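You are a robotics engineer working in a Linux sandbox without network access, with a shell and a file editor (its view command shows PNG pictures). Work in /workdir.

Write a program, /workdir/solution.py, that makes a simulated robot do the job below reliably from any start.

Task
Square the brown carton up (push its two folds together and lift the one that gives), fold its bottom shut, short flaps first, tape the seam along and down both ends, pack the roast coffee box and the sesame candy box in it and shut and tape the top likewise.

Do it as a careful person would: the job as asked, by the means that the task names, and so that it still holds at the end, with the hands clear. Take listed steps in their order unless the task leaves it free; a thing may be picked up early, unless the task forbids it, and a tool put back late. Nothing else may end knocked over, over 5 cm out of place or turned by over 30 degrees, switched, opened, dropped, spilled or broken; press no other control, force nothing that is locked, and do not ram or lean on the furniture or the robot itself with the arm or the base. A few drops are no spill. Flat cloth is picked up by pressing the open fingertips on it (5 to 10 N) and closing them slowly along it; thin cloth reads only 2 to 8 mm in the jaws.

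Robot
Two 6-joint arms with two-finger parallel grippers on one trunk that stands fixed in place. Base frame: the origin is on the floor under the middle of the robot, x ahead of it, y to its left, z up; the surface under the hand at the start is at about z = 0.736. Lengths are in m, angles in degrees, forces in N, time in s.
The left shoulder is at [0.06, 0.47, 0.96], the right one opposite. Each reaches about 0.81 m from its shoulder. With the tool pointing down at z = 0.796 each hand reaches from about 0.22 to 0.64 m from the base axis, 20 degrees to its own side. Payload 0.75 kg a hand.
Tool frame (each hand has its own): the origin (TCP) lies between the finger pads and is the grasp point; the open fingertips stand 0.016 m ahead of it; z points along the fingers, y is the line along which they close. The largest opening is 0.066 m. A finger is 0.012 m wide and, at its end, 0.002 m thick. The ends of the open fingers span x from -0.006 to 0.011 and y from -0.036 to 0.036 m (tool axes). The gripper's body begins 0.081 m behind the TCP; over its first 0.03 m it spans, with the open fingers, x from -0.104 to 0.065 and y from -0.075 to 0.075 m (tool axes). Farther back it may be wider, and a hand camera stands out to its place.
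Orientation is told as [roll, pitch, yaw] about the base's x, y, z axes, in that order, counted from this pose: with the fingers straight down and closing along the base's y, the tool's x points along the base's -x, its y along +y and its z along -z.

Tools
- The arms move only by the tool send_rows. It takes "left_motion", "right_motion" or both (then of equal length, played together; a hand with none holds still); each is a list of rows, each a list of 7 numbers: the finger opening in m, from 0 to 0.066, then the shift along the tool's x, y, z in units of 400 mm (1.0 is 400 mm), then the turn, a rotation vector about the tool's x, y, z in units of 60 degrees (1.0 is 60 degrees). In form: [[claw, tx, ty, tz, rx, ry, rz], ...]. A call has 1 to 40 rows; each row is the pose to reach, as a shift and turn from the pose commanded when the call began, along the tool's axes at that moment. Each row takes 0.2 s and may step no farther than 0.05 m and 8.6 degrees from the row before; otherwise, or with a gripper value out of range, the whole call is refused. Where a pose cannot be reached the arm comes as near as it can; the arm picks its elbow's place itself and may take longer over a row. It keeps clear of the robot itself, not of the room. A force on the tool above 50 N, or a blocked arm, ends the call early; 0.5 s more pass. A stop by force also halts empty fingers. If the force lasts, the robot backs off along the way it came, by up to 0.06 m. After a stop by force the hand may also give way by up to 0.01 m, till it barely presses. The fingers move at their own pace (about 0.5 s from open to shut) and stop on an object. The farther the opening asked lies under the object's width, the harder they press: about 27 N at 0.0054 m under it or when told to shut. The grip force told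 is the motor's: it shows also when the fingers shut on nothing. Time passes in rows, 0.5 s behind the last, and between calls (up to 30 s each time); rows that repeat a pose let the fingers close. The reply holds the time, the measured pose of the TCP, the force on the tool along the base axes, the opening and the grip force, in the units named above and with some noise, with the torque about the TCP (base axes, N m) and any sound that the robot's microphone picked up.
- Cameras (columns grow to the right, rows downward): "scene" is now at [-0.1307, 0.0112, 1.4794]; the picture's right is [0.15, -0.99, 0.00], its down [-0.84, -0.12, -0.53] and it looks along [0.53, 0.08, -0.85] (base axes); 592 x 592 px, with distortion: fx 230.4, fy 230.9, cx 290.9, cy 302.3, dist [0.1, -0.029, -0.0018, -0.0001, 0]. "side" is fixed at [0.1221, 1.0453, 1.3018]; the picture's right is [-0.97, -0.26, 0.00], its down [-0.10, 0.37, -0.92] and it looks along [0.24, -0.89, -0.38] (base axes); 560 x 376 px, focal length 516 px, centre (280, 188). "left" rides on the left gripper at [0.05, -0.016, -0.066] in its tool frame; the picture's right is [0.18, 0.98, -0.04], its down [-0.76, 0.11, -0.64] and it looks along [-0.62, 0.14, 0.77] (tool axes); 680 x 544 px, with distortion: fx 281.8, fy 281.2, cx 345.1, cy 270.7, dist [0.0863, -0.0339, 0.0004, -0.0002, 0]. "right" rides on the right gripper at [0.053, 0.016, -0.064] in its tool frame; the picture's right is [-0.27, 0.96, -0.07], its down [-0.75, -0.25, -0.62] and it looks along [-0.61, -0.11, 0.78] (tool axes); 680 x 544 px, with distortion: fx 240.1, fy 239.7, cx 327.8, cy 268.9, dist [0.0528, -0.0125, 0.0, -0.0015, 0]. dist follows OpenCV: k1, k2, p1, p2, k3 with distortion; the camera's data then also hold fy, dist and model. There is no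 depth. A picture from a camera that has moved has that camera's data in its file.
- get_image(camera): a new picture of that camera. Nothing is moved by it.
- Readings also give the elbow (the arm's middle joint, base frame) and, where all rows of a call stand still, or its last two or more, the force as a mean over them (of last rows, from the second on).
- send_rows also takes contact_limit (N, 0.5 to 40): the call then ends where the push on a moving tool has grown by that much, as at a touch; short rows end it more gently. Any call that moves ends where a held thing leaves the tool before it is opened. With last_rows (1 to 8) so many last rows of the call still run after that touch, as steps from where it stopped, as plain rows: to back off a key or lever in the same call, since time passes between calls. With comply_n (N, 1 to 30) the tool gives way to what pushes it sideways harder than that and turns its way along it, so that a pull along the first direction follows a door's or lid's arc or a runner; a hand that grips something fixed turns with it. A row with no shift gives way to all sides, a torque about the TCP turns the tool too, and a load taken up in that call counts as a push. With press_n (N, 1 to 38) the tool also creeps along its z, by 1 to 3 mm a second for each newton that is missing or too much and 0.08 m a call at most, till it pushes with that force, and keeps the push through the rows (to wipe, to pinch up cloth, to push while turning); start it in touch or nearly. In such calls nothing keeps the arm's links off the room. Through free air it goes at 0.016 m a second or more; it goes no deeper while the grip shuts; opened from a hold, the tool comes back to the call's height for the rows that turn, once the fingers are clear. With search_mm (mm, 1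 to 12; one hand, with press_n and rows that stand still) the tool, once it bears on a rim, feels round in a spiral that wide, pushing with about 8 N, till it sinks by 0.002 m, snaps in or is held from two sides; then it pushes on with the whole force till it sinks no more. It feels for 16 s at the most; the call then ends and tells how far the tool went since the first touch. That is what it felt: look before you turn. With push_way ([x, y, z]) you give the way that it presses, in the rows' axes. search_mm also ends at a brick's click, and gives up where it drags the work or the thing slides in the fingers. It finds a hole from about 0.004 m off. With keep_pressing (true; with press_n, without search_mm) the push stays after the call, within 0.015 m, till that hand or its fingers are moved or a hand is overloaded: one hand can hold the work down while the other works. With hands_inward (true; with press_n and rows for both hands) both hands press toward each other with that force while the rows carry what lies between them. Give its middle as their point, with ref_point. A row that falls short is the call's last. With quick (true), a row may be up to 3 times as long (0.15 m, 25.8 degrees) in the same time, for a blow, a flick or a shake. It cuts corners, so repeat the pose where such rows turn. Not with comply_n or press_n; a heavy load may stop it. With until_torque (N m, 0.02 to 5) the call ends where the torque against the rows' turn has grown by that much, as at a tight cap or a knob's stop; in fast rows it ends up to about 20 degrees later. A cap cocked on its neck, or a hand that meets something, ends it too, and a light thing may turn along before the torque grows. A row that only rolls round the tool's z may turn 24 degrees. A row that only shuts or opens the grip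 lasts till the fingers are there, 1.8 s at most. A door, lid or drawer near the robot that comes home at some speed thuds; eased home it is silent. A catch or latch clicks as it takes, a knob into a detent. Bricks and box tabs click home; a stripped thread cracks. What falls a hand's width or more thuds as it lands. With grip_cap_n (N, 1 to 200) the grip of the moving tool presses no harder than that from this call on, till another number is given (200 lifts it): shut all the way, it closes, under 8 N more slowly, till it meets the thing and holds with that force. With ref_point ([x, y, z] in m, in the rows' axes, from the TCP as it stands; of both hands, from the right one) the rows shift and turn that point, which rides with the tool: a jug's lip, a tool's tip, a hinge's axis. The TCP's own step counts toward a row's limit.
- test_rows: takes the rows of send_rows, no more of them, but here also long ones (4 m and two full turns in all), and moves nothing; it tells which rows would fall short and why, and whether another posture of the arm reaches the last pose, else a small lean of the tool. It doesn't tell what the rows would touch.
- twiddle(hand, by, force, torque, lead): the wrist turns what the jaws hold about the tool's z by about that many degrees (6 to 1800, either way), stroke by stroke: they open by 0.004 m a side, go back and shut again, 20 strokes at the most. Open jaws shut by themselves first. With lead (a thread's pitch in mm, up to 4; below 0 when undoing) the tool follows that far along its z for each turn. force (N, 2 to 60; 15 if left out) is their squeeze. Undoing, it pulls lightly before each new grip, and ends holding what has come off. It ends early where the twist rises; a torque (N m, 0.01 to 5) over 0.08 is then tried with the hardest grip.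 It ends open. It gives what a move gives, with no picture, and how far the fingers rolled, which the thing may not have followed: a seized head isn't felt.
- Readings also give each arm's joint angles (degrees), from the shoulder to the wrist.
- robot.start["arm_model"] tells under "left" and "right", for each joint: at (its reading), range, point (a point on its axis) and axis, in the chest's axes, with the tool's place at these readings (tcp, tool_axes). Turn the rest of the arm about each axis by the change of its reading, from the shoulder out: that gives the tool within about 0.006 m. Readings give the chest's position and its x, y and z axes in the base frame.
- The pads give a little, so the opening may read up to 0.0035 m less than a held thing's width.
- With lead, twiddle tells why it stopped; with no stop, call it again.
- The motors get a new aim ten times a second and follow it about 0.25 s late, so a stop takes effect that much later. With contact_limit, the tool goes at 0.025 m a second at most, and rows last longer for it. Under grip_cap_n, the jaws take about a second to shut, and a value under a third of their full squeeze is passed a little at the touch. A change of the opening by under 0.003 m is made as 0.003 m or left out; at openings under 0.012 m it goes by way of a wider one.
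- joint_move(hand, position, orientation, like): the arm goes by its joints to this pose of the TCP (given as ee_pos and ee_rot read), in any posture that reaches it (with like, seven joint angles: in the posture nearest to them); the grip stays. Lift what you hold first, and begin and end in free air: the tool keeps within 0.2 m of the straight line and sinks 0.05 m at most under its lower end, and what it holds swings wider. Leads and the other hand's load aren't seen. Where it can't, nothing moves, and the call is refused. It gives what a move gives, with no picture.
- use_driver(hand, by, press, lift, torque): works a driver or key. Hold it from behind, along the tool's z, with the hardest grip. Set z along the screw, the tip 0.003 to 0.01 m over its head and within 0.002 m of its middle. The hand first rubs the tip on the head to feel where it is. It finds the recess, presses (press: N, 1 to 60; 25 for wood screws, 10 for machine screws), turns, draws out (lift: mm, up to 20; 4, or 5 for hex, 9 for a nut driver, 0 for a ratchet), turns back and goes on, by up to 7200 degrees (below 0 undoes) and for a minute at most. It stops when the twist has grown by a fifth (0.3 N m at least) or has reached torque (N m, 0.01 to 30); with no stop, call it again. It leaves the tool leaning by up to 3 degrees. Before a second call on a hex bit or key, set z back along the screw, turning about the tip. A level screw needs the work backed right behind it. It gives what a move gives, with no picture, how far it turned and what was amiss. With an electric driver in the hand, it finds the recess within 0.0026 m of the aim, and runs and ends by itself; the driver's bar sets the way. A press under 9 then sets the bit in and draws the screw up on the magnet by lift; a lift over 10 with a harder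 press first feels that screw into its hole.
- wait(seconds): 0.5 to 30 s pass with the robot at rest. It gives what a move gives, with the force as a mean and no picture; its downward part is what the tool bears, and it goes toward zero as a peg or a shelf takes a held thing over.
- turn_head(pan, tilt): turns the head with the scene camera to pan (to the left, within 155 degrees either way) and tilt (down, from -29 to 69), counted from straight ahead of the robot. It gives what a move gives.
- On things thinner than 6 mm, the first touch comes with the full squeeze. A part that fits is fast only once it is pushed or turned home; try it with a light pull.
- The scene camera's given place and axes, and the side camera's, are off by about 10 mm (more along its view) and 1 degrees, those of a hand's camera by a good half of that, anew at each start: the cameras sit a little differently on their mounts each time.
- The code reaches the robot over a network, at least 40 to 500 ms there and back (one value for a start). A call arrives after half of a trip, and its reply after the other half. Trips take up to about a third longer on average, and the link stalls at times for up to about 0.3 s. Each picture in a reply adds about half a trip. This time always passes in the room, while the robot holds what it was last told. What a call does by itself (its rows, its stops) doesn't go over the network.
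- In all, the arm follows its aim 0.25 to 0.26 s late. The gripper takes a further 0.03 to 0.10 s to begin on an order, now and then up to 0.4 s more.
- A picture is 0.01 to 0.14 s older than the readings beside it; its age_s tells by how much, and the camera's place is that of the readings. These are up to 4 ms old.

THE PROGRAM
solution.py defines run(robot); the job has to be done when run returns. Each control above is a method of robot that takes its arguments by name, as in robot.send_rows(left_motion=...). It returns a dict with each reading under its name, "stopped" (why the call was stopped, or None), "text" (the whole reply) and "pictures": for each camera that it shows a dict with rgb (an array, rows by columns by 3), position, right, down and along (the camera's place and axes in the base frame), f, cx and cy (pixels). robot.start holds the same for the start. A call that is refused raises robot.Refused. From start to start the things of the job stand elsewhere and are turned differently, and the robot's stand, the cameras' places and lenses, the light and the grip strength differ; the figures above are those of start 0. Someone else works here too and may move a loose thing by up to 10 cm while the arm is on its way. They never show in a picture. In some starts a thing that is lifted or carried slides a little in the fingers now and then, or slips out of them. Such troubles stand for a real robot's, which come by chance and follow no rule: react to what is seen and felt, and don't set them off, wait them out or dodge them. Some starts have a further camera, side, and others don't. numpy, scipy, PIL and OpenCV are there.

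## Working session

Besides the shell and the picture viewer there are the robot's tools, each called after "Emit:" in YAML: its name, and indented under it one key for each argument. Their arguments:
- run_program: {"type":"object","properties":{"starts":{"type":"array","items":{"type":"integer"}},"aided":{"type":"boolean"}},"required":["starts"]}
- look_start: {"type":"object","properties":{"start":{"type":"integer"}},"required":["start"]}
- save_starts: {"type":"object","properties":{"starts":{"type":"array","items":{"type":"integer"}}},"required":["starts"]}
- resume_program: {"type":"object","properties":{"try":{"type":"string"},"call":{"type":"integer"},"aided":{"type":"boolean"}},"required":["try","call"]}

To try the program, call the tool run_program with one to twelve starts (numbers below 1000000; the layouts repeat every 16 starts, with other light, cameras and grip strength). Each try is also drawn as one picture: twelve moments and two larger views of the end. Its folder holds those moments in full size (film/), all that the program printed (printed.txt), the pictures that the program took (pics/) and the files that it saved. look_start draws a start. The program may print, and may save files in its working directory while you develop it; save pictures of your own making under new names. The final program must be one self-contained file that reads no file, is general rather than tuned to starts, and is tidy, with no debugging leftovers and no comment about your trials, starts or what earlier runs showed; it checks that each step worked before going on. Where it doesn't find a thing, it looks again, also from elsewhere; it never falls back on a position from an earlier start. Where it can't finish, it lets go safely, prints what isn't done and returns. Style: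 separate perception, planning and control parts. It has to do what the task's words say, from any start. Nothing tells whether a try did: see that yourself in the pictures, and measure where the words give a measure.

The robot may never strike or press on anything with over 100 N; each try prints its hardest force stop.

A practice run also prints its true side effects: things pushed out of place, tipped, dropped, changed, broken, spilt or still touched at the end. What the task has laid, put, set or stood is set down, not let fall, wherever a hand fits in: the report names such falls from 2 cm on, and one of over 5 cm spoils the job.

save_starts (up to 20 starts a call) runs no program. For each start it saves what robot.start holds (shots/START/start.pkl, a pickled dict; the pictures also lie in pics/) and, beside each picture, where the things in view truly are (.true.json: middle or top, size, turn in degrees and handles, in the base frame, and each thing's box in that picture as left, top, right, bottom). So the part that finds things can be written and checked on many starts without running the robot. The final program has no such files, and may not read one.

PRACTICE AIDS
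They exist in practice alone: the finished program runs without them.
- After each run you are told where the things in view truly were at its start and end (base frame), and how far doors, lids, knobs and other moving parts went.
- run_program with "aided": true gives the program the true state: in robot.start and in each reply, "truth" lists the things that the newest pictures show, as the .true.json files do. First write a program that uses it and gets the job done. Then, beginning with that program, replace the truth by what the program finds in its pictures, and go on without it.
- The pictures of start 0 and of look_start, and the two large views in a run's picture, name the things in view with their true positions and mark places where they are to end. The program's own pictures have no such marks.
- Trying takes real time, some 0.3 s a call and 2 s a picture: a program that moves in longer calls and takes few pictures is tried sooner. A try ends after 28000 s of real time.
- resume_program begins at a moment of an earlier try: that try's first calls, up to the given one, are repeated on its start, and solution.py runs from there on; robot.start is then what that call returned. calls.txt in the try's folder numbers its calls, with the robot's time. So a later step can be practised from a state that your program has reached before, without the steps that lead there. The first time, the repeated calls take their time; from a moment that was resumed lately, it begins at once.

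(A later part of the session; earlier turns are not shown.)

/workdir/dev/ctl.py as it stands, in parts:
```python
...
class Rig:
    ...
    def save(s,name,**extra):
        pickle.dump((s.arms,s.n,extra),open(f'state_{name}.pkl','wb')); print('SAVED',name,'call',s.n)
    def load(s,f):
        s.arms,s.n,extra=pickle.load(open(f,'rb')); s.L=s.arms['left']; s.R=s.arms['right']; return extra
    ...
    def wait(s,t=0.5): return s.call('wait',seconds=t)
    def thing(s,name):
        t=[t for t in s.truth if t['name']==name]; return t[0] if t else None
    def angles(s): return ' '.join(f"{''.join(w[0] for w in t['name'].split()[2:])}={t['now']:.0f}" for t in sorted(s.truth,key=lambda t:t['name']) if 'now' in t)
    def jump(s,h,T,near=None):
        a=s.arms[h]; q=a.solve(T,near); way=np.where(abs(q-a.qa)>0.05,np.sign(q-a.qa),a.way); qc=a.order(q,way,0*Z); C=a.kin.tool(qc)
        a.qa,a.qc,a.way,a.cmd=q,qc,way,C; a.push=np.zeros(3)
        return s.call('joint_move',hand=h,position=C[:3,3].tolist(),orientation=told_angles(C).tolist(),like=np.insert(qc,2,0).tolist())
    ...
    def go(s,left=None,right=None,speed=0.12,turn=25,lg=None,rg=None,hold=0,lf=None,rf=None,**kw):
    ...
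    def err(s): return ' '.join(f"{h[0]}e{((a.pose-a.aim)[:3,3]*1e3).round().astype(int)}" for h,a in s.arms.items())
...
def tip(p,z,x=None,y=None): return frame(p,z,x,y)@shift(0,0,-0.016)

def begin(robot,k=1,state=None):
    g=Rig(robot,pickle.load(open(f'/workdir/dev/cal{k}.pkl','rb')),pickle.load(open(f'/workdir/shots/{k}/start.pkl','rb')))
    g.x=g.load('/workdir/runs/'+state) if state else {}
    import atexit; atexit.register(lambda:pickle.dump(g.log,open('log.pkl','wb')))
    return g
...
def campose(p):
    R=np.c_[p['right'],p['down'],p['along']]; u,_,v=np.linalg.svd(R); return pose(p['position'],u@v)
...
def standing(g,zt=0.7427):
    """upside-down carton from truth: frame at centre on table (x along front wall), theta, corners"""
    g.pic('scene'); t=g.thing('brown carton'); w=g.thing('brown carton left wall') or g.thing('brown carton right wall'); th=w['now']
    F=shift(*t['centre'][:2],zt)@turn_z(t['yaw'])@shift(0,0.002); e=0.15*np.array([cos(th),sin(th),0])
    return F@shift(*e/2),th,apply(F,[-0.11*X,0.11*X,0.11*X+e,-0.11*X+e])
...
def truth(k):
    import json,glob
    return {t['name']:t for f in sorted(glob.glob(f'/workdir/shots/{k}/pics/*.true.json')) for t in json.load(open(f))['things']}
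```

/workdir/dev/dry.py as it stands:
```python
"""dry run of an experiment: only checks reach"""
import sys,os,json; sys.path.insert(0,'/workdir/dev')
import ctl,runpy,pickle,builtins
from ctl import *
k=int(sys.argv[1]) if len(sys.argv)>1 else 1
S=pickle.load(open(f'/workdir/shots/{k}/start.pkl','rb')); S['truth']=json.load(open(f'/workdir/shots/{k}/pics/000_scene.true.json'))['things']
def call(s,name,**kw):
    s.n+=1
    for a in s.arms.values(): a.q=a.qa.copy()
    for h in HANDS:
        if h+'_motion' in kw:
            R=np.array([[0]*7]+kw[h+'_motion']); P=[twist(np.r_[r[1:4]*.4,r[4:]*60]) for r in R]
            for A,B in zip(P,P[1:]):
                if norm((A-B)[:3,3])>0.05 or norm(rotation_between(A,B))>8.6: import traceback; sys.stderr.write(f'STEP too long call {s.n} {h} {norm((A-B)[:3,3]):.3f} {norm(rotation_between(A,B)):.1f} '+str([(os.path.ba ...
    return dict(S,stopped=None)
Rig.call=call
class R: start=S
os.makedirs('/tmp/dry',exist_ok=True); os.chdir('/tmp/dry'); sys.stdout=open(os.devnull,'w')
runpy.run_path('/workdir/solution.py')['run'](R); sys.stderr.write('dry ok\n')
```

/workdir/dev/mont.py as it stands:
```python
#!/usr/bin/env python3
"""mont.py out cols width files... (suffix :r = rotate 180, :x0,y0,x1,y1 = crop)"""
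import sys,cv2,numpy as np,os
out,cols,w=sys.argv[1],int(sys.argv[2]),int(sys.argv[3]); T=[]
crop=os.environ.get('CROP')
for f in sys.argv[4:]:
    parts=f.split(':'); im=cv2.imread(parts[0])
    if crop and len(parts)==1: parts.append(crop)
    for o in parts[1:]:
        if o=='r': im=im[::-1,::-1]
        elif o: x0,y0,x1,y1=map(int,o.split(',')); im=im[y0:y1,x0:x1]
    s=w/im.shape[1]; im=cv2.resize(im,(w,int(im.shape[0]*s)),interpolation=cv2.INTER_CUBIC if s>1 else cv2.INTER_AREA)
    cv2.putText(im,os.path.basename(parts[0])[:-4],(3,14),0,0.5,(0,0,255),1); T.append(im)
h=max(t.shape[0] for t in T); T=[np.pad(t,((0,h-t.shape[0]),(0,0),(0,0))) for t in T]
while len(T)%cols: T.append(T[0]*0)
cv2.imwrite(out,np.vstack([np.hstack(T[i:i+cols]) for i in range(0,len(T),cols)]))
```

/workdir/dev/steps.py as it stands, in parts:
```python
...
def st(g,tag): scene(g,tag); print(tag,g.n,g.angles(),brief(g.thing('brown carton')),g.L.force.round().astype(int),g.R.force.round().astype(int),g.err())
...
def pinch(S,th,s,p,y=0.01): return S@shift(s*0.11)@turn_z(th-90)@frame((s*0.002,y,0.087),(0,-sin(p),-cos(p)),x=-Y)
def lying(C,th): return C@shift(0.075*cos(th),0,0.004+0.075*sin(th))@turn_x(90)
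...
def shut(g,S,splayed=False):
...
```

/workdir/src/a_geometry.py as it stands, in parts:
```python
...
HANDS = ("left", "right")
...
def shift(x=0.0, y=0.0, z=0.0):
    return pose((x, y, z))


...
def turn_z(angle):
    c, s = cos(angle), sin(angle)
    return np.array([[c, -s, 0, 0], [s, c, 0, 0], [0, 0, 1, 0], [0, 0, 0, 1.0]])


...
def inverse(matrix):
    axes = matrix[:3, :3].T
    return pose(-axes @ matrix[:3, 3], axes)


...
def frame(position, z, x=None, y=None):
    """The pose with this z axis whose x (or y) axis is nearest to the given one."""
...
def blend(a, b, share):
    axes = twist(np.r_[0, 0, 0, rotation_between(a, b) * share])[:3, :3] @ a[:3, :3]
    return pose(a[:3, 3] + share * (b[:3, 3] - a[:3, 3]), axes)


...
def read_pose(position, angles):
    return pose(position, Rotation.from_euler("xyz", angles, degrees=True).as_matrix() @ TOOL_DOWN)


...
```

Emit:
run_program:
  starts: [1]

```text
start 1: the program ran to its end; ended at 8 s after 28 calls; force stops 0; side effects: none; picture: runs/054_start1/film.png
truly, at the start (base frame, m): brown carton middle [0.355, -0.009, 0.745], turned -109.0 degrees; roast coffee box middle [0.574, 0.076, 0.774], turned 138.0 degrees; brown carton inside top [0.313, 0.005, 0.821], turned -109.0 degrees; sesame candy box middle [0.395, 0.201, 0.764], turned 95.0 degrees; brown carton back wall middle [0.307, -0.152, 0.754], turned to 178.0 degrees (shut 90.0, open 0.0); brown carton back top flap middle [0.392, -0.18, 0.754], turned to 0.0 degrees (shut 90.0, open 0.0); brown carton back bottom flap middle [0.223, -0.123, 0.754], turned to 0.0 degrees (shut 90.0, open 0.0); brown carton front top flap middle [0.439, -0.038, 0.745], turned to 0.0 degrees (shut 90.0, open 0.0); brown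 carton left wall middle [0.366, 0.024, 0.751], turned to 2.0 degrees (shut 90.0, open 0.0); brown carton front bottom flap middle [0.271, 0.019, 0.745], turned to 0.0 degrees (shut 90.0, open 0.0); brown carton left top flap middle [0.447, -0.003, 0.751], turned to 0.0 degrees (shut 90.0, open 0.0); brown carton left bottom flap middle [0.286, 0.051, 0.751], turned to 0.0 degrees (shut 90.0, open 0.0); red tape gun middle [0.488, -0.407, 0.772], turned 14.0 degrees
truly, at the end (base frame, m): brown carton middle [0.355, -0.009, 0.745], turned -109.0 degrees; roast coffee box middle [0.574, 0.076, 0.774], turned 138.0 degrees; brown carton inside top [0.313, 0.005, 0.821], turned -109.0 degrees; sesame candy box middle [0.395, 0.201, 0.764], turned 95.0 degrees; brown carton left wall middle [0.366, 0.024, 0.751], turned to 2.0 degrees (shut 90.0, open 0.0); brown carton left bottom flap middle [0.286, 0.051, 0.751], turned to 0.0 degrees (shut 90.0, open 0.0); brown carton front bottom flap middle [0.271, 0.019, 0.745], turned to 0.0 degrees (shut 90.0, open 0.0); brown carton left top flap middle [0.447, -0.003, 0.751], turned to 0.0 degrees (shut 90.0, open 0.0); brown carton back wall middle [0.307, -0.152, 0.754], turned to 178.0 degrees (shut 90.0, open 0.0); brown carton back top flap middle [0.392, -0.18, 0.754], turned to 0.0 degrees (shut 90.0, open 0.0); brown carton front top flap middle [0.439, -0.038, 0.745], turned to 0.0 degrees (shut 90.0, open 0.0); brown carton back bottom flap middle [0.223, -0.123, 0.754], turned to 0.0 degrees (shut 90.0, open 0.0); red tape gun middle [0.488, -0.407, 0.772], turned 14.0 degrees
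truly, parts that move: brown carton back wall turns from 90 (shut) to 0 (open) degrees: 178 at the start, 178 to 178 on the way, 178 at the end; brown carton back top flap turns from 90 (shut) to 0 (open) degrees: 0 at the start, 0 to 0 on the way, 0 at the end; brown carton back bottom flap turns from 90 (shut) to 0 (open) degrees: 0 at the start, 0 to 0 on the way, 0 at the end; brown carton front top flap turns from 90 (shut) to 0 (open) degrees: 0 at the start, 0 to 0 on the way, 0 at the end; brown carton left wall turns from 90 (shut) to 0 (open) degrees: 2 at the start, 2 to 2 on the way, 2 at the end; brown carton front bottom flap turns from 90 (shut) to 0 (open) degrees: 0 at the start, 0 to 0 on the way, 0 at the end; brown carton left top flap turns from 90 (shut) to 0 (open) degrees: 0 at the start, 0 to 0 on the way, 0 at the end; brown carton left bottom flap turns from 90 (shut) to 0 (open) degrees: 0 at the start, 0 to 0 on the way, 0 at the end
{'stopped': 'None', 'text': "left hand would fall short: row 16, 17, 18, 19, 20, 21, 22, 23, 24, 25, 26, 27, 28, 29, 30, 31 (row 16: the arm would meet the robot's body; short by 0.004 m and 0.0 degrees; no clear posture reaches the last pose from here)", 'left hand would fall short': "row 16, 17, 18, 19, 20, 21, 22, 23, 24, 25, 26, 27, 28, 29, 30, 31 (row 16: the arm would meet the robot's body; short by 0.004 m and 0.0 degrees; no clear posture reaches the last pose from here)", 'pictures': '{}'}
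38 0 0.81 x 0.28 
38 0 0.83 x 0.28 
38 0 0.85 x None every row is in reach
38 0 0.87 x None every row is in reach
38 0 0.89 x None every row is in reach
38 0 0.91 x None every row is in reach
50 0 0.81 x 0.275 
50 0 0.83 x None every row is in reach
50 0 0.85 x None every row is in reach
50 0 0.87 x None every row is in reach
50 0 0.89 x None every row is in reach
50 0 0.91 x None every row is in reach
20 0 0.81 x 0.345 
20 0 0.83 x 0.275 
20 0 0.85 x 0.28 
20 0 0.87 x None every row is in reach
20 0 0.89 x None every row is in reach
20 0 0.91 x None every row is in reach
38 -20 0.81 x 0.28 
38 -20 0.83 x 0.275 
38 -20 0.85 x None every row is in reach
38 -20 0.87 x None every row is in reach
38 -20 0.89 x None every row is in reach
38 -20 0.91 x None every row is in reach
```

```bash
cd /workdir
cat >> dev/steps.py <<'E'
def pinch2(S,th,s,p,y=0.0,z=0.107): return S@shift(s*0.11)@turn_z(th-90)@frame((s*0.002,y,z),(0,-sin(p),-cos(p)),x=-Y)
def open2(g,C):
    u=C[:3,0]
    def K(s,x,z,t): return C@tip((x,0,z),(-s*sin(t),0,-cos(t)),x=-Y)@shift(-0.0025)
    def A(th,d=0,t=38): return K(1,0.11+0.15*cos(th)+0.0016+d,0.004+0.15*sin(th)-0.0012+0.0025*sin(th),t)
    g.jump('left',K(-1,-0.13,0.06,38)); g.jump('right',K(1,0.28,0.06,38))
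    g.go(K(-1,-0.125,0.003,38),A(2,0.012),speed=0.06,lg=0,rg=0)
    g.go(K(-1,-0.1116,0.003,38),A(2),speed=0.03)
    g.go(lf=5*u,rf=-5*u); g.go(right=shift(0,0,0.02)@A(2),speed=0.03)
    for F in(11,14,17,20,24):
        g.go(lf=F*u,rf=-F*u); print(F,g.err(),g.angles())
        if g.thing('brown carton back wall')['now']<176: break
    g.go(K(-1,-0.1116,0.004,44),[A(t) for t in(20,30,40)],speed=0.04,lf=6*u,rf=-6*u); st(g,'th40')
    g.go(right=[A(th,0,45) for th in(50,60,70,80,88)],speed=0.06,lf=1*u,rf=-1*u); st(g,'th88'); g.go(rf=-6*Z)
    g.go([K(-1,-0.14,0.01,44),K(-1,-0.2,0.15,60)],speed=0.12,lf=0*u,lg=0.05); st(g,'pressed')
def stand2(g):
    t=g.thing('brown carton'); C=shift(*t['centre'][:2],zt)@turn_z(t['yaw']); th=g.thing('brown carton left wall')['now']
    if th<10: C,th=shift(.4,.04,zt)@turn_z(-100),90
    H=lambda S,th:pinch2(S,th,-1,38,0.018); T=H(lying(C,th),th)
    g.jump('left',shift(0,0.08,0.03)@T@shift(0,0,-0.06)); g.go([T@shift(0,0,-0.06),T],speed=0.08); g.go(lg=0,hold=2); st(g,'lpinch')
    g.go(rf=0*Z); g.go(right=[shift(*C[:3,0]*0.04)@shift(0,0,0.01)@g.R.aim,shift(*C[:3,0]*0.13)@shift(0,0,0.1)@g.R.aim],speed=0.06); st(g,'roff')
    E=shift(0.37,0,zt+0.127); B=H(E@turn_z(-35),55)
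    for f,z in((0.1,0.02),(0.3,0.04),(0.5,0.045),(0.7,0.04),(0.9,0.025),(1,0.012)): g.go(shift(0,0,z)@blend(T,B,f),speed=0.08); st(g,f'up{int(f*10)}')
    g.go(B,speed=0.04); st(g,'stood'); g.save('stood')
    S,th,P=standing(g); S=S@shift(0,0,0.127)
    if th<10: S,th=E@turn_z(-35),55
    G=lambda S,th:pinch2(S,th,1,-25,0.01,0.103); T=G(S,th)
    g.go(rg=0.05); g.jump('right',shift(0,-0.06,0)@T@shift(0,0,-0.06)); g.go(right=[T@shift(0,0,-0.06),T]); g.go(rg=0,hold=2); st(g,'pinched')
    def both(W,**k): g.go([H(*w) for w in W],[G(*w) for w in W],**k)
    U=shift(0,0,0.004)@E
    both([(U@turn_z(-60),100),(U@turn_z(-85),125),(U@turn_z(-95),148)],speed=0.08); st(g,'over'); g.wait(15)
    both([(U@turn_z(-85),125),(U@turn_z(-60),100),(U@turn_z(-25),90),(E@turn_z(-25),90)],speed=0.08); st(g,'yawed')
    g.go(lg=0.02,hold=1); g.go(pinch(E@turn_z(-25),90,-1,12)); g.go(lg=0,rg=0.04,hold=2); g.go(right=shift(0,0,0.06)@g.R.aim); st(g,'square'); g.save('square')
E
cat > solution.py <<'E'
import sys; sys.path.insert(0,'/workdir/dev')
from steps import *
def run(robot):
    g=begin(robot,1)
    C=shift(0.3551,-0.0093,zt)@turn_z(-108.6)@shift(0.075)
    G=shift(0.40,0.04,zt)@turn_z(-100)@shift(0.075)
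    for name,to in(('sesame candy box',(0.36,0.47)),('roast coffee box',(0.5,0.42))):
        t=truth(1)[name]; d=turn_z(t['yaw'])[:3,0]; d*=np.sign(d@(np.array(t['centre'])-g.L.kin.shoulder))
        T=frame(t['centre']+Z*0.006,d*(0.8 if 'coff' in name else 0)-Z,x=-d); up=shift(0,0,0.07)
        g.jump('left',T@shift(0,0,-0.08)); g.go(T,speed=0.08); g.go(lg=0,hold=5,grip_cap_n=10)
        U=shift(*to)@shift(*-T[:2,3])@T
        g.go([shift(-0.02,0.02,0.07)@T,up@U,U]); g.go(lg=0.066,hold=2); g.go(U@shift(0,0,-0.08),grip_cap_n=200)
    def press(C,s,z): return C@tip((s*0.12,0,z),(-s*0.35,0,-1),x=s*X)
    g.jump('left',press(C,-1,0.1)); g.jump('right',press(C,1,0.08))
    g.go([press(c,-1,z) for c,z in((C,0.009),(G,0.009),(G,0.05))],[press(c,1,z) for c,z in((C,0.013),(G,0.013),(G,0.05))],speed=0.06)
    st(g,'flat'); t=g.thing('brown carton'); C=shift(*t['centre'][:2],zt)@turn_z(t['yaw'])
    if t['yaw']<-107: C=G@shift(-0.075)
    open2(g,C); g.save('pressed',C=C); stand2(g)
    if 10<g.thing('brown carton left wall')['now']<80: return
    S=shift(0.37,0,zt+0.1775)@turn_z(-25)
    shut(g,S); g.save('held',S=S)
E
python3 dev/dry.py | tail -5
```

```text
dry ok
```

Emit:
run_program:
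  starts: [1]
  aided: true

```text
start 1: the program ran to its end; ended at 113 s after 68 calls; force stops 0; side effects: gift carton left bottom is still touched; picture: runs/055_start1/film.png
truly, at the start (base frame, m): brown carton middle [0.355, -0.009, 0.745], turned -109.0 degrees; roast coffee box middle [0.574, 0.076, 0.774], turned 138.0 degrees; brown carton inside top [0.313, 0.005, 0.821], turned -109.0 degrees; sesame candy box middle [0.395, 0.201, 0.764], turned 95.0 degrees; brown carton back wall middle [0.307, -0.152, 0.754], turned to 178.0 degrees (shut 90.0, open 0.0); brown carton back top flap middle [0.392, -0.18, 0.754], turned to 0.0 degrees (shut 90.0, open 0.0); brown carton back bottom flap middle [0.223, -0.123, 0.754], turned to 0.0 degrees (shut 90.0, open 0.0); brown carton front top flap middle [0.439, -0.038, 0.745], turned to 0.0 degrees (shut 90.0, open 0.0); brown carton left wall middle [0.366, 0.024, 0.751], turned to 2.0 degrees (shut 90.0, open 0.0); brown carton front bottom flap middle [0.271, 0.019, 0.745], turned to 0.0 degrees (shut 90.0, open 0.0); brown carton left top flap middle [0.447, -0.003, 0.751], turned to 0.0 degrees (shut 90.0, open 0.0); brown carton left bottom flap middle [0.286, 0.051, 0.751], turned to 0.0 degrees (shut 90.0, open 0.0); red tape gun middle [0.488, -0.407, 0.772], turned 14.0 degrees
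truly, at the end (base frame, m): brown carton middle [0.349, 0.006, 0.869], turned 14.0 degrees; roast coffee box middle [0.498, 0.421, 0.774], turned 138.0 degrees; brown carton inside top [0.331, 0.081, 0.914], turned 14.0 degrees; sesame candy box middle [0.357, 0.468, 0.764], turned 96.0 degrees; brown carton left bottom flap middle [0.271, 0.051, 0.954], turned to -0.5 degrees (shut 90.0, open 0.0); brown carton left wall middle [0.271, 0.051, 0.869], turned to 52.0 degrees (shut 90.0, open 0.0); brown carton front bottom flap middle [0.349, 0.006, 0.958], turned to 0.0 degrees (shut 90.0, open 0.0); brown carton right bottom flap middle [0.488, 0.102, 0.954], turned to 1.1 degrees (shut 90.0, open 0.0); brown carton back bottom flap middle [0.41, 0.147, 0.958], turned to -1.2 degrees (shut 90.0, open 0.0); brown carton left top flap middle [0.27, 0.052, 0.785], turned to -1.4 degrees (shut 90.0, open 0.0); brown carton back wall middle [0.41, 0.147, 0.87], turned to 128.0 degrees (shut 90.0, open 0.0); brown carton front top flap middle [0.349, 0.007, 0.781], turned to 1.0 degrees (shut 90.0, open 0.0); brown carton right wall middle [0.488, 0.102, 0.869], turned to 52.0 degrees (shut 90.0, open 0.0); brown carton back top flap middle [0.41, 0.147, 0.781], turned to 0.1 degrees (shut 90.0, open 0.0); brown carton right top flap middle [0.487, 0.102, 0.785], turned to 1.4 degrees (shut 90.0, open 0.0); carton leaflet middle [0.757, -0.111, 0.876], turned -88.0 degrees
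truly, parts that move: brown carton back wall turns from 90 (shut) to 0 (open) degrees: 178 at the start, 85.5 to 178 on the way, 128 at the end; brown carton back top flap turns from 90 (shut) to 0 (open) degrees: 0 at the start, 0 to 0.1 on the way, 0.1 at the end; brown carton back bottom flap turns from 90 (shut) to 0 (open) degrees: 0 at the start, -2.5 to 0.1 on the way, -1.2 at the end; brown carton front top flap turns from 90 (shut) to 0 (open) degrees: 0 at the start, 0 to 12.2 on the way, 1 at the end; brown carton left wall turns from 90 (shut) to 0 (open) degrees: 2 at the start, 2 to 94.5 on the way, 52 at the end; brown carton front bottom flap turns from 90 (shut) to 0 (open) degrees: 0 at the start, 0 to 0 on the way, 0 at the end; brown carton left top flap turns from 90 (shut) to 0 (open) degrees: 0 at the start, -5.5 to 0 on the way, -1.4 at the end; brown carton left bottom flap turns from 90 (shut) to 0 (open) degrees: 0 at the start, -8.6 to 0.8 on the way, -0.5 at the end
 0.037, 0.746], -101.0, 1) [2 4 2] [-2 -5 -4] le[ 2  3 -1] re[1 4 4]
th88 28 bbf=0 btf=0 bw=93 fbf=0 ftf=0 lbf=0 ltf=0 lw=87 rbf=-0 rtf=-0 rw=87 ([0.397, 0.037, 0.746], -101.0, 0) [0 1 3] [-4 -6  1] le[ 2  4 -1] re[1 0 0]
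pressed 31 bbf=0 btf=0 bw=86 fbf=0 ftf=0 lbf=0 ltf=0 lw=94 rbf=-0 rtf=-0 rw=94 ([0.392, 0.018, 0.745], -101.0, 0) [ 0  0 -3] [0 0 2] le[2 1 1] re[2 1 1]
SAVED pressed call 31
lpinch 35 bbf=0 btf=0 bw=86 fbf=0 ftf=0 lbf=1 ltf=0 lw=94 rbf=-0 rtf=-0 rw=94 ([0.392, 0.018, 0.745], -101.0, 0) [-2  5  3] [ 0 -1  4] le[-1 -1  1] re[2 1 1]
roff 38 bbf=0 btf=0 bw=90 fbf=0 ftf=0 lbf=1 ltf=0 lw=90 rbf=-0 rtf=-0 rw=90 ([0.393, 0.018, 0.753], -101.0, 4) [-1  3  3] [ 0  1 -3] le[-1 -1  0] re[-2 -2 -2]
up1 40 bbf=0 btf=0 bw=91 fbf=0 ftf=0 lbf=0 ltf=0 lw=89 rbf=-0 rtf=-0 rw=89 ([0.383, 0.013, 0.775], -98.0, 11) [-1  1 -6] [-1  1 -3] le[-1  0 -1] re[-3 -2 -2]
up3 42 bbf=0 btf=0 bw=95 fbf=0 ftf=3 lbf=-0 ltf=0 lw=85 rbf=-0 rw=85 ([0.368, 0.0, 0.817], -89.0, 28) [ 0 -1 -3] [ 0  1 -2] le[2 0 2] re[-3 -2 -2]
up5 44 bbf=0 btf=0 bw=99 fbf=0 ftf=3 lbf=-0 ltf=0 lw=81 rbf=-0 rtf=-0 rw=81 ([0.357, -0.011, 0.843], -79.0, 40) [-2  4 -1] [ 0  1 -2] le[2 0 1] re[-3 -2 -2]
up7 46 bbf=-0 btf=0 bw=105 fbf=0 ftf=5 lbf=-1 ltf=0 lw=75 rbf=-0 rtf=-0 rw=75 ([0.349, -0.019, 0.864], -66.0, 53) [-5  3 -1] [-1  1 -3] le[4 1 2] re[-3 -2 -2]
up9 48 bbf=-1 btf=0 bw=109 fbf=0 ftf=7 lbf=-1 ltf=0 lw=71 rbf=-0 rtf=-0 rw=71 ([0.328, -0.029, 0.872], -54.0, 67) [-4  5  0] [-1  0 -4] le[3 0 3] re[-3 -2 -2]
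up10 50 bbf=-1 btf=0 bw=112 fbf=0 ftf=7 lbf=-2 ltf=-0 lw=68 rbf=-0 rtf=-0 rw=68 ([0.317, -0.033, 0.87], -47.0, 74) [-4  5  1] [-1  0 -3] le[ 3 -1  2] re[-3 -2 -2]
stood 52 bbf=-2 btf=0 bw=112 fbf=0 ftf=12 lbf=-3 ltf=-2 lw=68 rbf=-0 rtf=-0 rw=68 ([0.314, -0.037, 0.868], -47.0, 75) [ 5 -4 16] [-1  0 -3] le[ 2 -2 11] re[-3 -2 -2]
SAVED stood call 52
pinched 58 bbf=-1 btf=0 bw=130 fbf=0 ftf=12 lbf=-9 ltf=-6 lw=50 rbf=1 rtf=2 rw=50 ([0.326, -0.003, 0.861], -28.0, 77) [ 2  0 11] [1 1 2] le[3 1 8] re[ 4 -3 -1]
over 60 bbf=-1 btf=0 bw=128 fbf=0 ftf=1 lbf=-2 ltf=-2 lw=52 rbf=1 rtf=1 rw=52 ([0.444, 0.056, 0.869], 1.0, 87) [ 6 -5  0] [3 6 1] le[-2  0  1] re[0 0 1]
yawed 63 bbf=-1 btf=0 bw=128 fbf=0 ftf=6 lbf=-1 ltf=-1 lw=52 rbf=1 rtf=1 rw=52 ([0.348, 0.003, 0.869], 13.0, 88) [ 3 -1  8] [-1 -2  1] le[ 1 -2  4] re[-2 -1 -6]
square 68 bbf=-1 btf=0 bw=128 fbf=0 ftf=1 lbf=-0 ltf=-1 lw=52 rbf=1 rtf=1 rw=52 ([0.349, 0.006, 0.869], 14.0, 90) [-2  5  0] [-9 -8 -3] le[ 1 -1  1] re[ 2 -1 -1]
SAVED square call 68
```

```bash
cd /workdir && head -6 runs/055_start1/printed.txt | cut -c1-200; CROP=170,160,450,380 python3 dev/mont.py /tmp/m.png 4 400 runs/055_start1/shot_{flat,th40,th88,lpinch,up5,stood,pinched,square}.png
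```

```text
flat 16 bbf=0 btf=0 bw=178 fbf=0 ftf=0 lbf=0 ltf=0 lw=2 ([0.397, 0.034, 0.745], -101.0, 0) [ 0  0 -3] [-1 -1 -4] le[2 0 1] re[0 1 2]
11 le[-1 -4  0] re[-2 -1 -1] bbf=0 btf=0 bw=178 fbf=0 ftf=0 lbf=0 ltf=0 lw=2
14 le[-1 -5  0] re[-3 -1 -1] bbf=0 btf=0 bw=171 fbf=0 ftf=0 lbf=0 ltf=0 lw=9
th40 26 bbf=0 btf=0 bw=141 fbf=0 ftf=0 lbf=0 ltf=0 lw=39 rbf=-0 ([0.396, 0.037, 0.746], -101.0, 1) [2 4 2] [-2 -5 -4] le[ 2  3 -1] re[1 4 4]
th88 28 bbf=0 btf=0 bw=93 fbf=0 ftf=0 lbf=0 ltf=0 lw=87 rbf=-0 rtf=-0 rw=87 ([0.397, 0.037, 0.746], -101.0, 0) [0 1 3] [-4 -6  1] le[ 2  4 -1] re[1 0 0]
pressed 31 bbf=0 btf=0 bw=86 fbf=0 ftf=0 lbf=0 ltf=0 lw=94 rbf=-0 rtf=-0 rw=94 ([0.392, 0.018, 0.745], -101.0, 0) [ 0  0 -3] [0 0 2] le[2 1 1] re[2 1 1]
```

View /tmp/m.png

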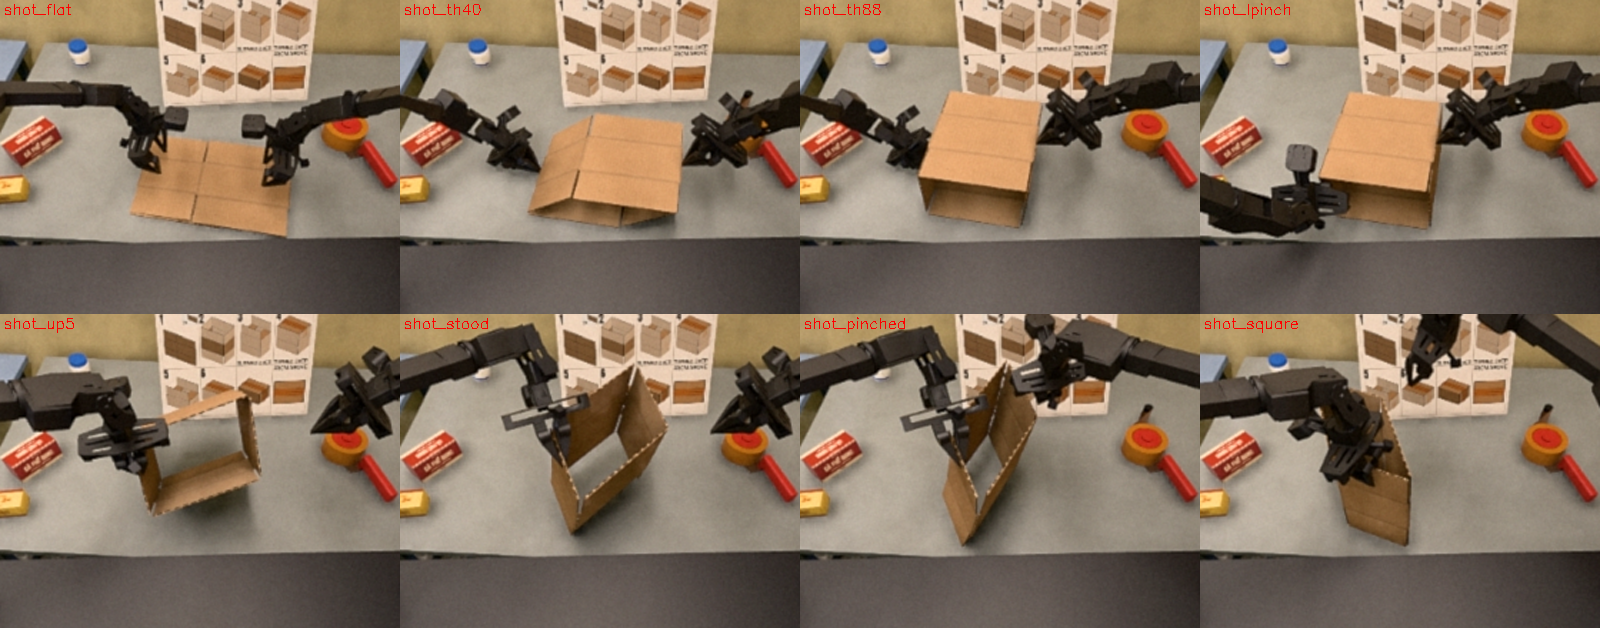

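```bash
cd /workdir
cat dev/calstudy.py; cat dev/cam.py; CROP=110,170,490,370 python3 dev/mont.py /tmp/m.png 4 480 $(for k in $(seq 0 15); do echo shots/$k/pics/000_scene.png; done)
```

```text
import sys; sys.path.insert(0,'/workdir/dev')
from kin import *; from cam import *
import pickle
from scipy.optimize import least_squares
from scipy.ndimage import map_coordinates
np.set_printoptions(precision=4,suppress=True,linewidth=160)
# flat carton in frame of front wall centre at table level: u along (to right fold), v toward top flaps
LOC={'brown carton':(0,0,.002),'brown carton back wall':(.15,0,.0112),'brown carton back top flap':(.15,.089,.0112),'brown carton back bottom flap':(.15,-.089,.0112),
'brown carton front top flap':(0,.089,.002),'brown carton front bottom flap':(0,-.089,.002),'brown carton left wall':(-.035,0,.0086),'brown carton left top flap':(-.035,.085,.0086),'brown carton left bottom flap':(-.035,-.085,.0086)}
def true_pose(truth):
    A=[];B=[]
    for t in truth:
        if t['name'] in LOC: A.append(LOC[t['name']]);B.append(t['centre'])
    A=np.array(A);B=np.array(B); y=[t['yaw'] for t in truth if t['name']=='brown carton inside'][0]
    r=least_squares(lambda x:np.r_[(A@Rz(x[3]).T+x[:3]-B).ravel(),(x[3]-y)*1e-3],np.r_[B[0],y]); return r.x[:3],Rz(r.x[3]),abs(r.fun).max()
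def zt(u): return 0.008+min(u+.11,.15)*0.0349
def edges(g):
    a,b,c,d,e=g # long flap end, short flap end, flap inset, slot centre, wall overhang
    E=[]
    for s in(1,-1):
        E+=[((.05,s*a),(.25,s*a),(0,s)),((-.1,s*b),(.03,s*b),(0,s)),((-.11+c,s*.058),(-.11+c,s*.115),(-1,0)),((.26-c,s*.058),(.26-c,s*.12),(1,0))]
    E+=[((-.11-e,-.04),(-.11-e,.04),(-1,0)),((.26+e,-.04),(.26+e,.04),(1,0))]
    P=[];N=[]
    for p,q,n in E:
        for t in np.linspace(0,1,12):
            w=np.array(p)*(1-t)+np.array(q)*t; P.append([w[0],w[1],zt(w[0])]); N.append([n[0],n[1],0])
    return np.array(P),np.array(N,float)
G0=np.array([.1275,.1235,.003,.04,0])
def moved(p,x):
    R=Rot.from_rotvec(x[3:]).as_matrix(); q=dict(p); q['position']=p['position']+x[:3]
    for k in('right','down','along'): q[k]=R@p[k]
    return q
if __name__=='__main__':
    s,log=pickle.load(open(sys.argv[1]+'/cal.pkl','rb')); o,R,e=true_pose(s['truth']); print(o,e)
    P,N=edges(G0); T=[]
    for l in log[::5]:
        p=l['r']['pictures'][l['h']]; im=p['rgb'][:,:,::-1].copy()
        for uv in proj(p,P@R.T+o): cv2.circle(im,tuple(uv.round().astype(int).tolist()),2,(255,0,0),-1)
        T.append(cv2.resize(im,(408,326),interpolation=cv2.INTER_AREA))
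    cv2.imwrite('view/a.png',np.vstack([np.hstack(T[i:i+4]) for i in(0,4,8)]))
import json,cv2,numpy as np
def load(f):
    f=f.replace('.png','').replace('.json','')
    p=json.load(open(f+'.json')); p={k:(np.array(v) if isinstance(v,list) else v) for k,v in p.items()}
    p['rgb']=cv2.imread(f+'.png')[:,:,::-1].copy(); return p
def axes(p):
    R=np.c_[p['right'],p['down'],p['along']]; u,_,v=np.linalg.svd(R); return u@v
def proj(p,P):
    c=(np.asarray(P,float)-p['position'])@axes(p); z=np.maximum(c[...,2],1e-4)
    x,y=c[...,0]/z,c[...,1]/z
    k1,k2,p1,p2,k3=p.get('dist',np.zeros(5)); r=np.minimum(x*x+y*y,3.2); g=1+r*(k1+r*(k2+r*k3))
    xd=x*g+2*p1*x*y+p2*(r+2*x*x); yd=y*g+p1*(r+2*y*y)+2*p2*x*y
    return np.stack([p['f']*xd+p['cx'],p.get('fy',p['f'])*yd+p['cy']],-1)
def ray(p,uv):
    K=np.array([[p['f'],0,p['cx']],[0,p.get('fy',p['f']),p['cy']],[0,0,1]])
    n=cv2.undistortPoints(np.asarray(uv,float).reshape(-1,1,2),K,np.asarray(p.get('dist',np.zeros(5)),float))[:,0]
    d=np.c_[n,np.ones(len(n))]@axes(p).T; return d/np.linalg.norm(d,axis=1)[:,None]
def onplane(p,uv,z):
    d=ray(p,uv); return p['position']+d*((z-p['position'][2])/d[:,2])[:,None]
def rectify(p,o,ex,ey,w,h,res):
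    a,b=np.meshgrid((np.arange(w)-w/2)*res,-(np.arange(h)-h/2)*res)
    uv=proj(p,np.array(o)+a[...,None]*ex+b[...,None]*ey).astype(np.float32)
    return cv2.remap(p['rgb'],uv[...,0],uv[...,1],cv2.INTER_CUBIC)
```

View /tmp/m.png

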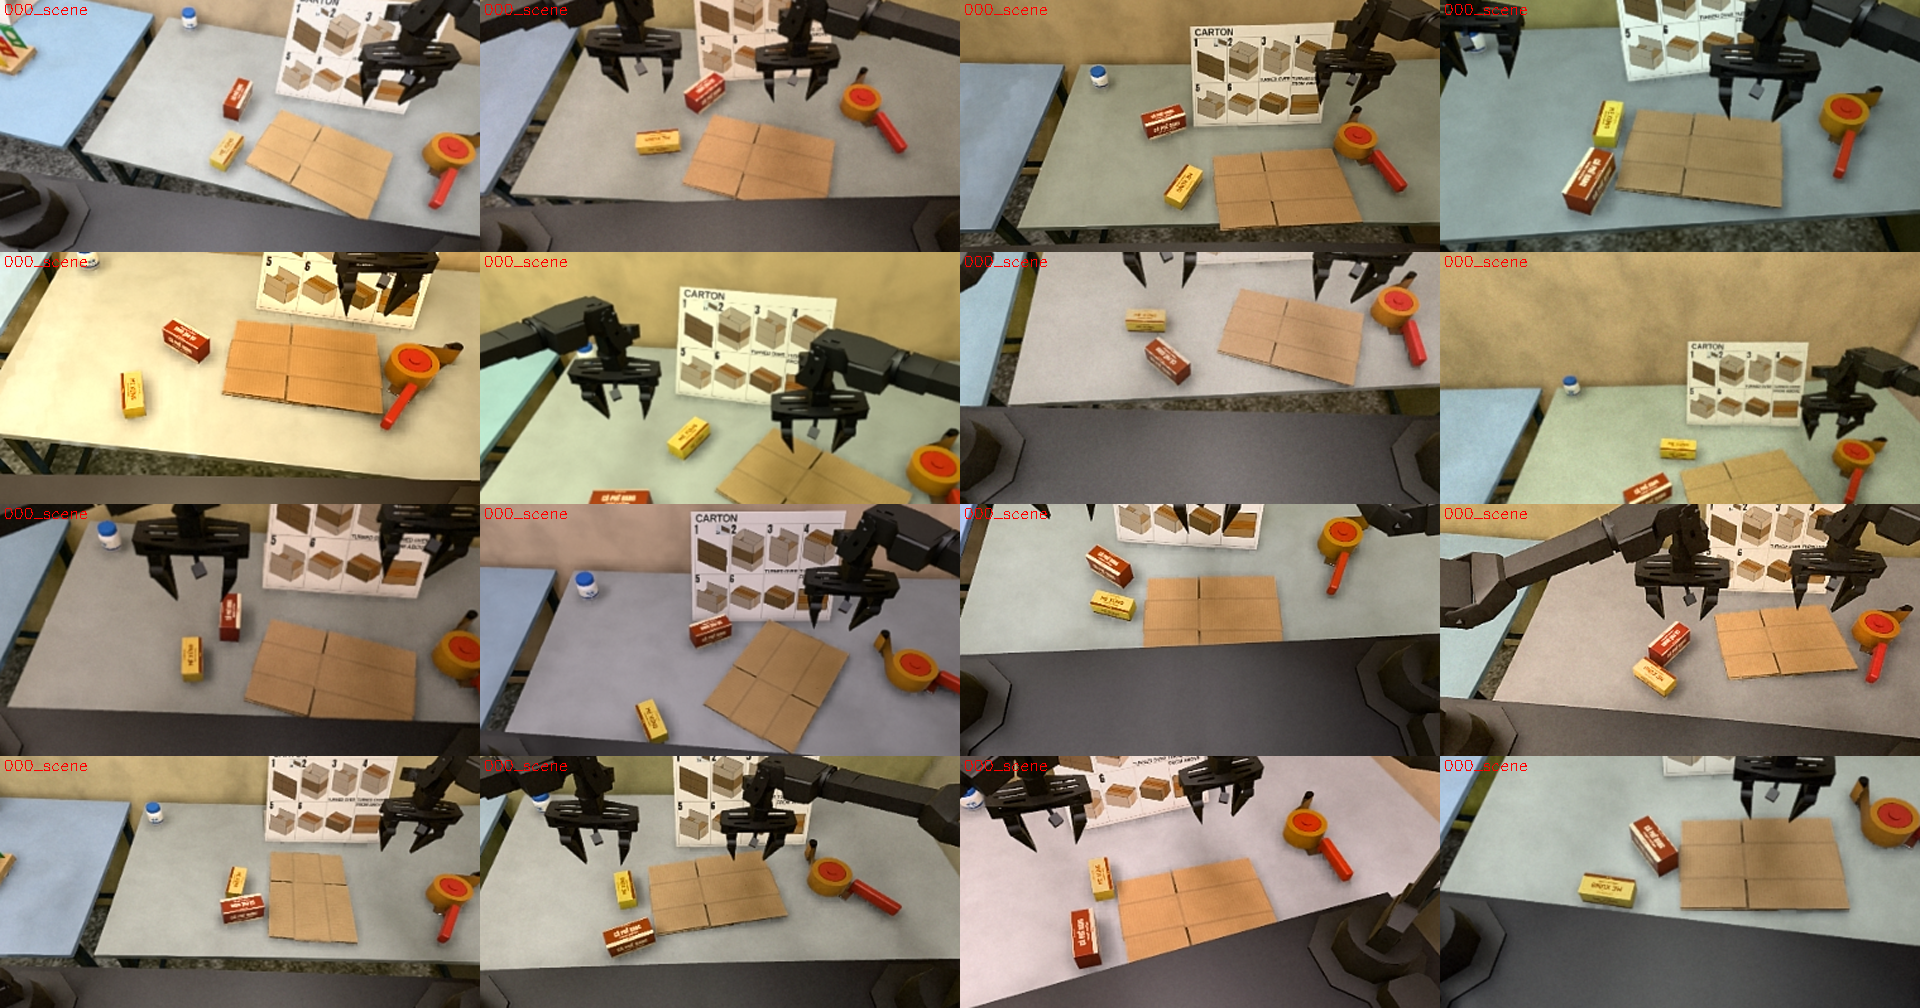

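Emit:
save_starts:
  starts: [16,17,18,19,20,21,22,23,24,25,26,27,28,29,30,31]

```text
shots/16: start.pkl, pics/000_scene.true.json, pics/000_right.true.json, pics/000_left.true.json, pics/000_side.true.json
shots/17: start.pkl, pics/000_scene.true.json, pics/000_right.true.json, pics/000_left.true.json, pics/000_side.true.json
shots/18: start.pkl, pics/000_scene.true.json, pics/000_right.true.json, pics/000_left.true.json, pics/000_side.true.json
shots/19: start.pkl, pics/000_scene.true.json, pics/000_right.true.json, pics/000_left.true.json, pics/000_side.true.json
shots/20: start.pkl, pics/000_scene.true.json, pics/000_right.true.json, pics/000_left.true.json, pics/000_side.true.json
shots/21: start.pkl, pics/000_scene.true.json, pics/000_right.true.json, pics/000_left.true.json, pics/000_side.true.json
shots/22: start.pkl, pics/000_scene.true.json, pics/000_right.true.json, pics/000_left.true.json, pics/000_side.true.json
shots/23: start.pkl, pics/000_scene.true.json, pics/000_right.true.json, pics/000_left.true.json, pics/000_side.true.json
shots/24: start.pkl, pics/000_scene.true.json, pics/000_right.true.json, pics/000_left.true.json, pics/000_side.true.json
shots/25: start.pkl, pics/000_scene.true.json, pics/000_right.true.json, pics/000_left.true.json, pics/000_side.true.json
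shots/26: start.pkl, pics/000_scene.true.json, pics/000_right.true.json, pics/000_left.true.json, pics/000_side.true.json
shots/27: start.pkl, pics/000_scene.true.json, pics/000_right.true.json, pics/000_left.true.json, pics/000_side.true.json
shots/28: start.pkl, pics/000_scene.true.json, pics/000_right.true.json, pics/000_left.true.json, pics/000_side.true.json
shots/29: start.pkl, pics/000_scene.true.json, pics/000_right.true.json, pics/000_left.true.json, pics/000_side.true.json
shots/30: start.pkl, pics/000_scene.true.json, pics/000_right.true.json, pics/000_left.true.json, pics/000_side.true.json
shots/31: start.pkl, pics/000_scene.true.json, pics/000_right.true.json, pics/000_left.true.json, pics/000_side.true.json
```

```bash
cd /workdir && python3 - <<'E'
import sys; sys.path.insert(0,'dev')
from ctl import *
np.set_printoptions(precision=2)
for k in [i+j for i in range(16) for j in(0,16)]:
    s=pickle.load(open(f'shots/{k}/start.pkl','rb')); t=truth(k); P=s['pictures']; p=P['scene']
    def b(n): x=t.get(n); return '-' if not x else f"{x['centre'][0]:.2f},{x['centre'][1]:.2f},{x['yaw']:.0f}"
    hc=' '.join(f"{P[h]['rgb'].shape[1]}x{P[h]['rgb'].shape[0]}f{P[h]['f']:.0f}" for h in HANDS)
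    print(k,f"S{np.array(p['position'])} {p['rgb'].shape[1]}x{p['rgb'].shape[0]}f{p['f']:.0f}",[round(v) for v in s['head pan, tilt']],hc,'side' in P,'|',b('brown carton'),t['brown carton']['centre'][2],t['brown carton inside']['size'] if 'brown carton inside' in t else '','g',b('red tape gun'),'l',b('carton leaflet'))
for k in (0,3,7,10,16,19,23):
    s=pickle.load(open(f'shots/{k}/start.pkl','rb'))
    print(k,*[(lambda M:f"{(M[:3,3]*1e3).round()} {M[:3,2]}")(inverse(read_pose(s[h+'_ee_pos'],s[h+'_ee_rot']))@campose(s['pictures'][h])) for h in HANDS],truth(k).get('red tape gun',{}).get('size'))
print([k for k in s['pictures']['scene']], sorted({n for k in range(32) for n in truth(k) if 'brown' not in n}))
E
```

```text
0 S[-0.13  0.01  1.48] 592x592f230 [8, 58] 680x544f282 680x544f240 True | 0.42,-0.12,-112 0.738 [0.208, 0.138] g 0.42,-0.53,-29 l 0.73,-0.26,-95
16 S[-0.12 -0.    1.49] 592x592f218 [-1, 52] 680x544f252 680x544f271 True | 0.42,-0.12,-113 0.738 [0.208, 0.138] g 0.42,-0.53,-29 l 0.73,-0.26,-95
1 S[-0.13 -0.    1.48] 592x592f250 [-2, 57] 680x544f251 680x544f290 True | 0.35,-0.01,-109 0.745 [0.208, 0.138] g 0.49,-0.41,14 l -
17 S[-0.13  0.    1.48] 592x592f229 [1, 54] 680x544f265 680x544f265 True | 0.35,-0.01,-109 0.745 [0.208, 0.138] g 0.49,-0.41,14 l 0.76,-0.11,-88Traceback (most recent call last):
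  File "<stdin>", line 8, in <module>
KeyError: 'brown carton'
```

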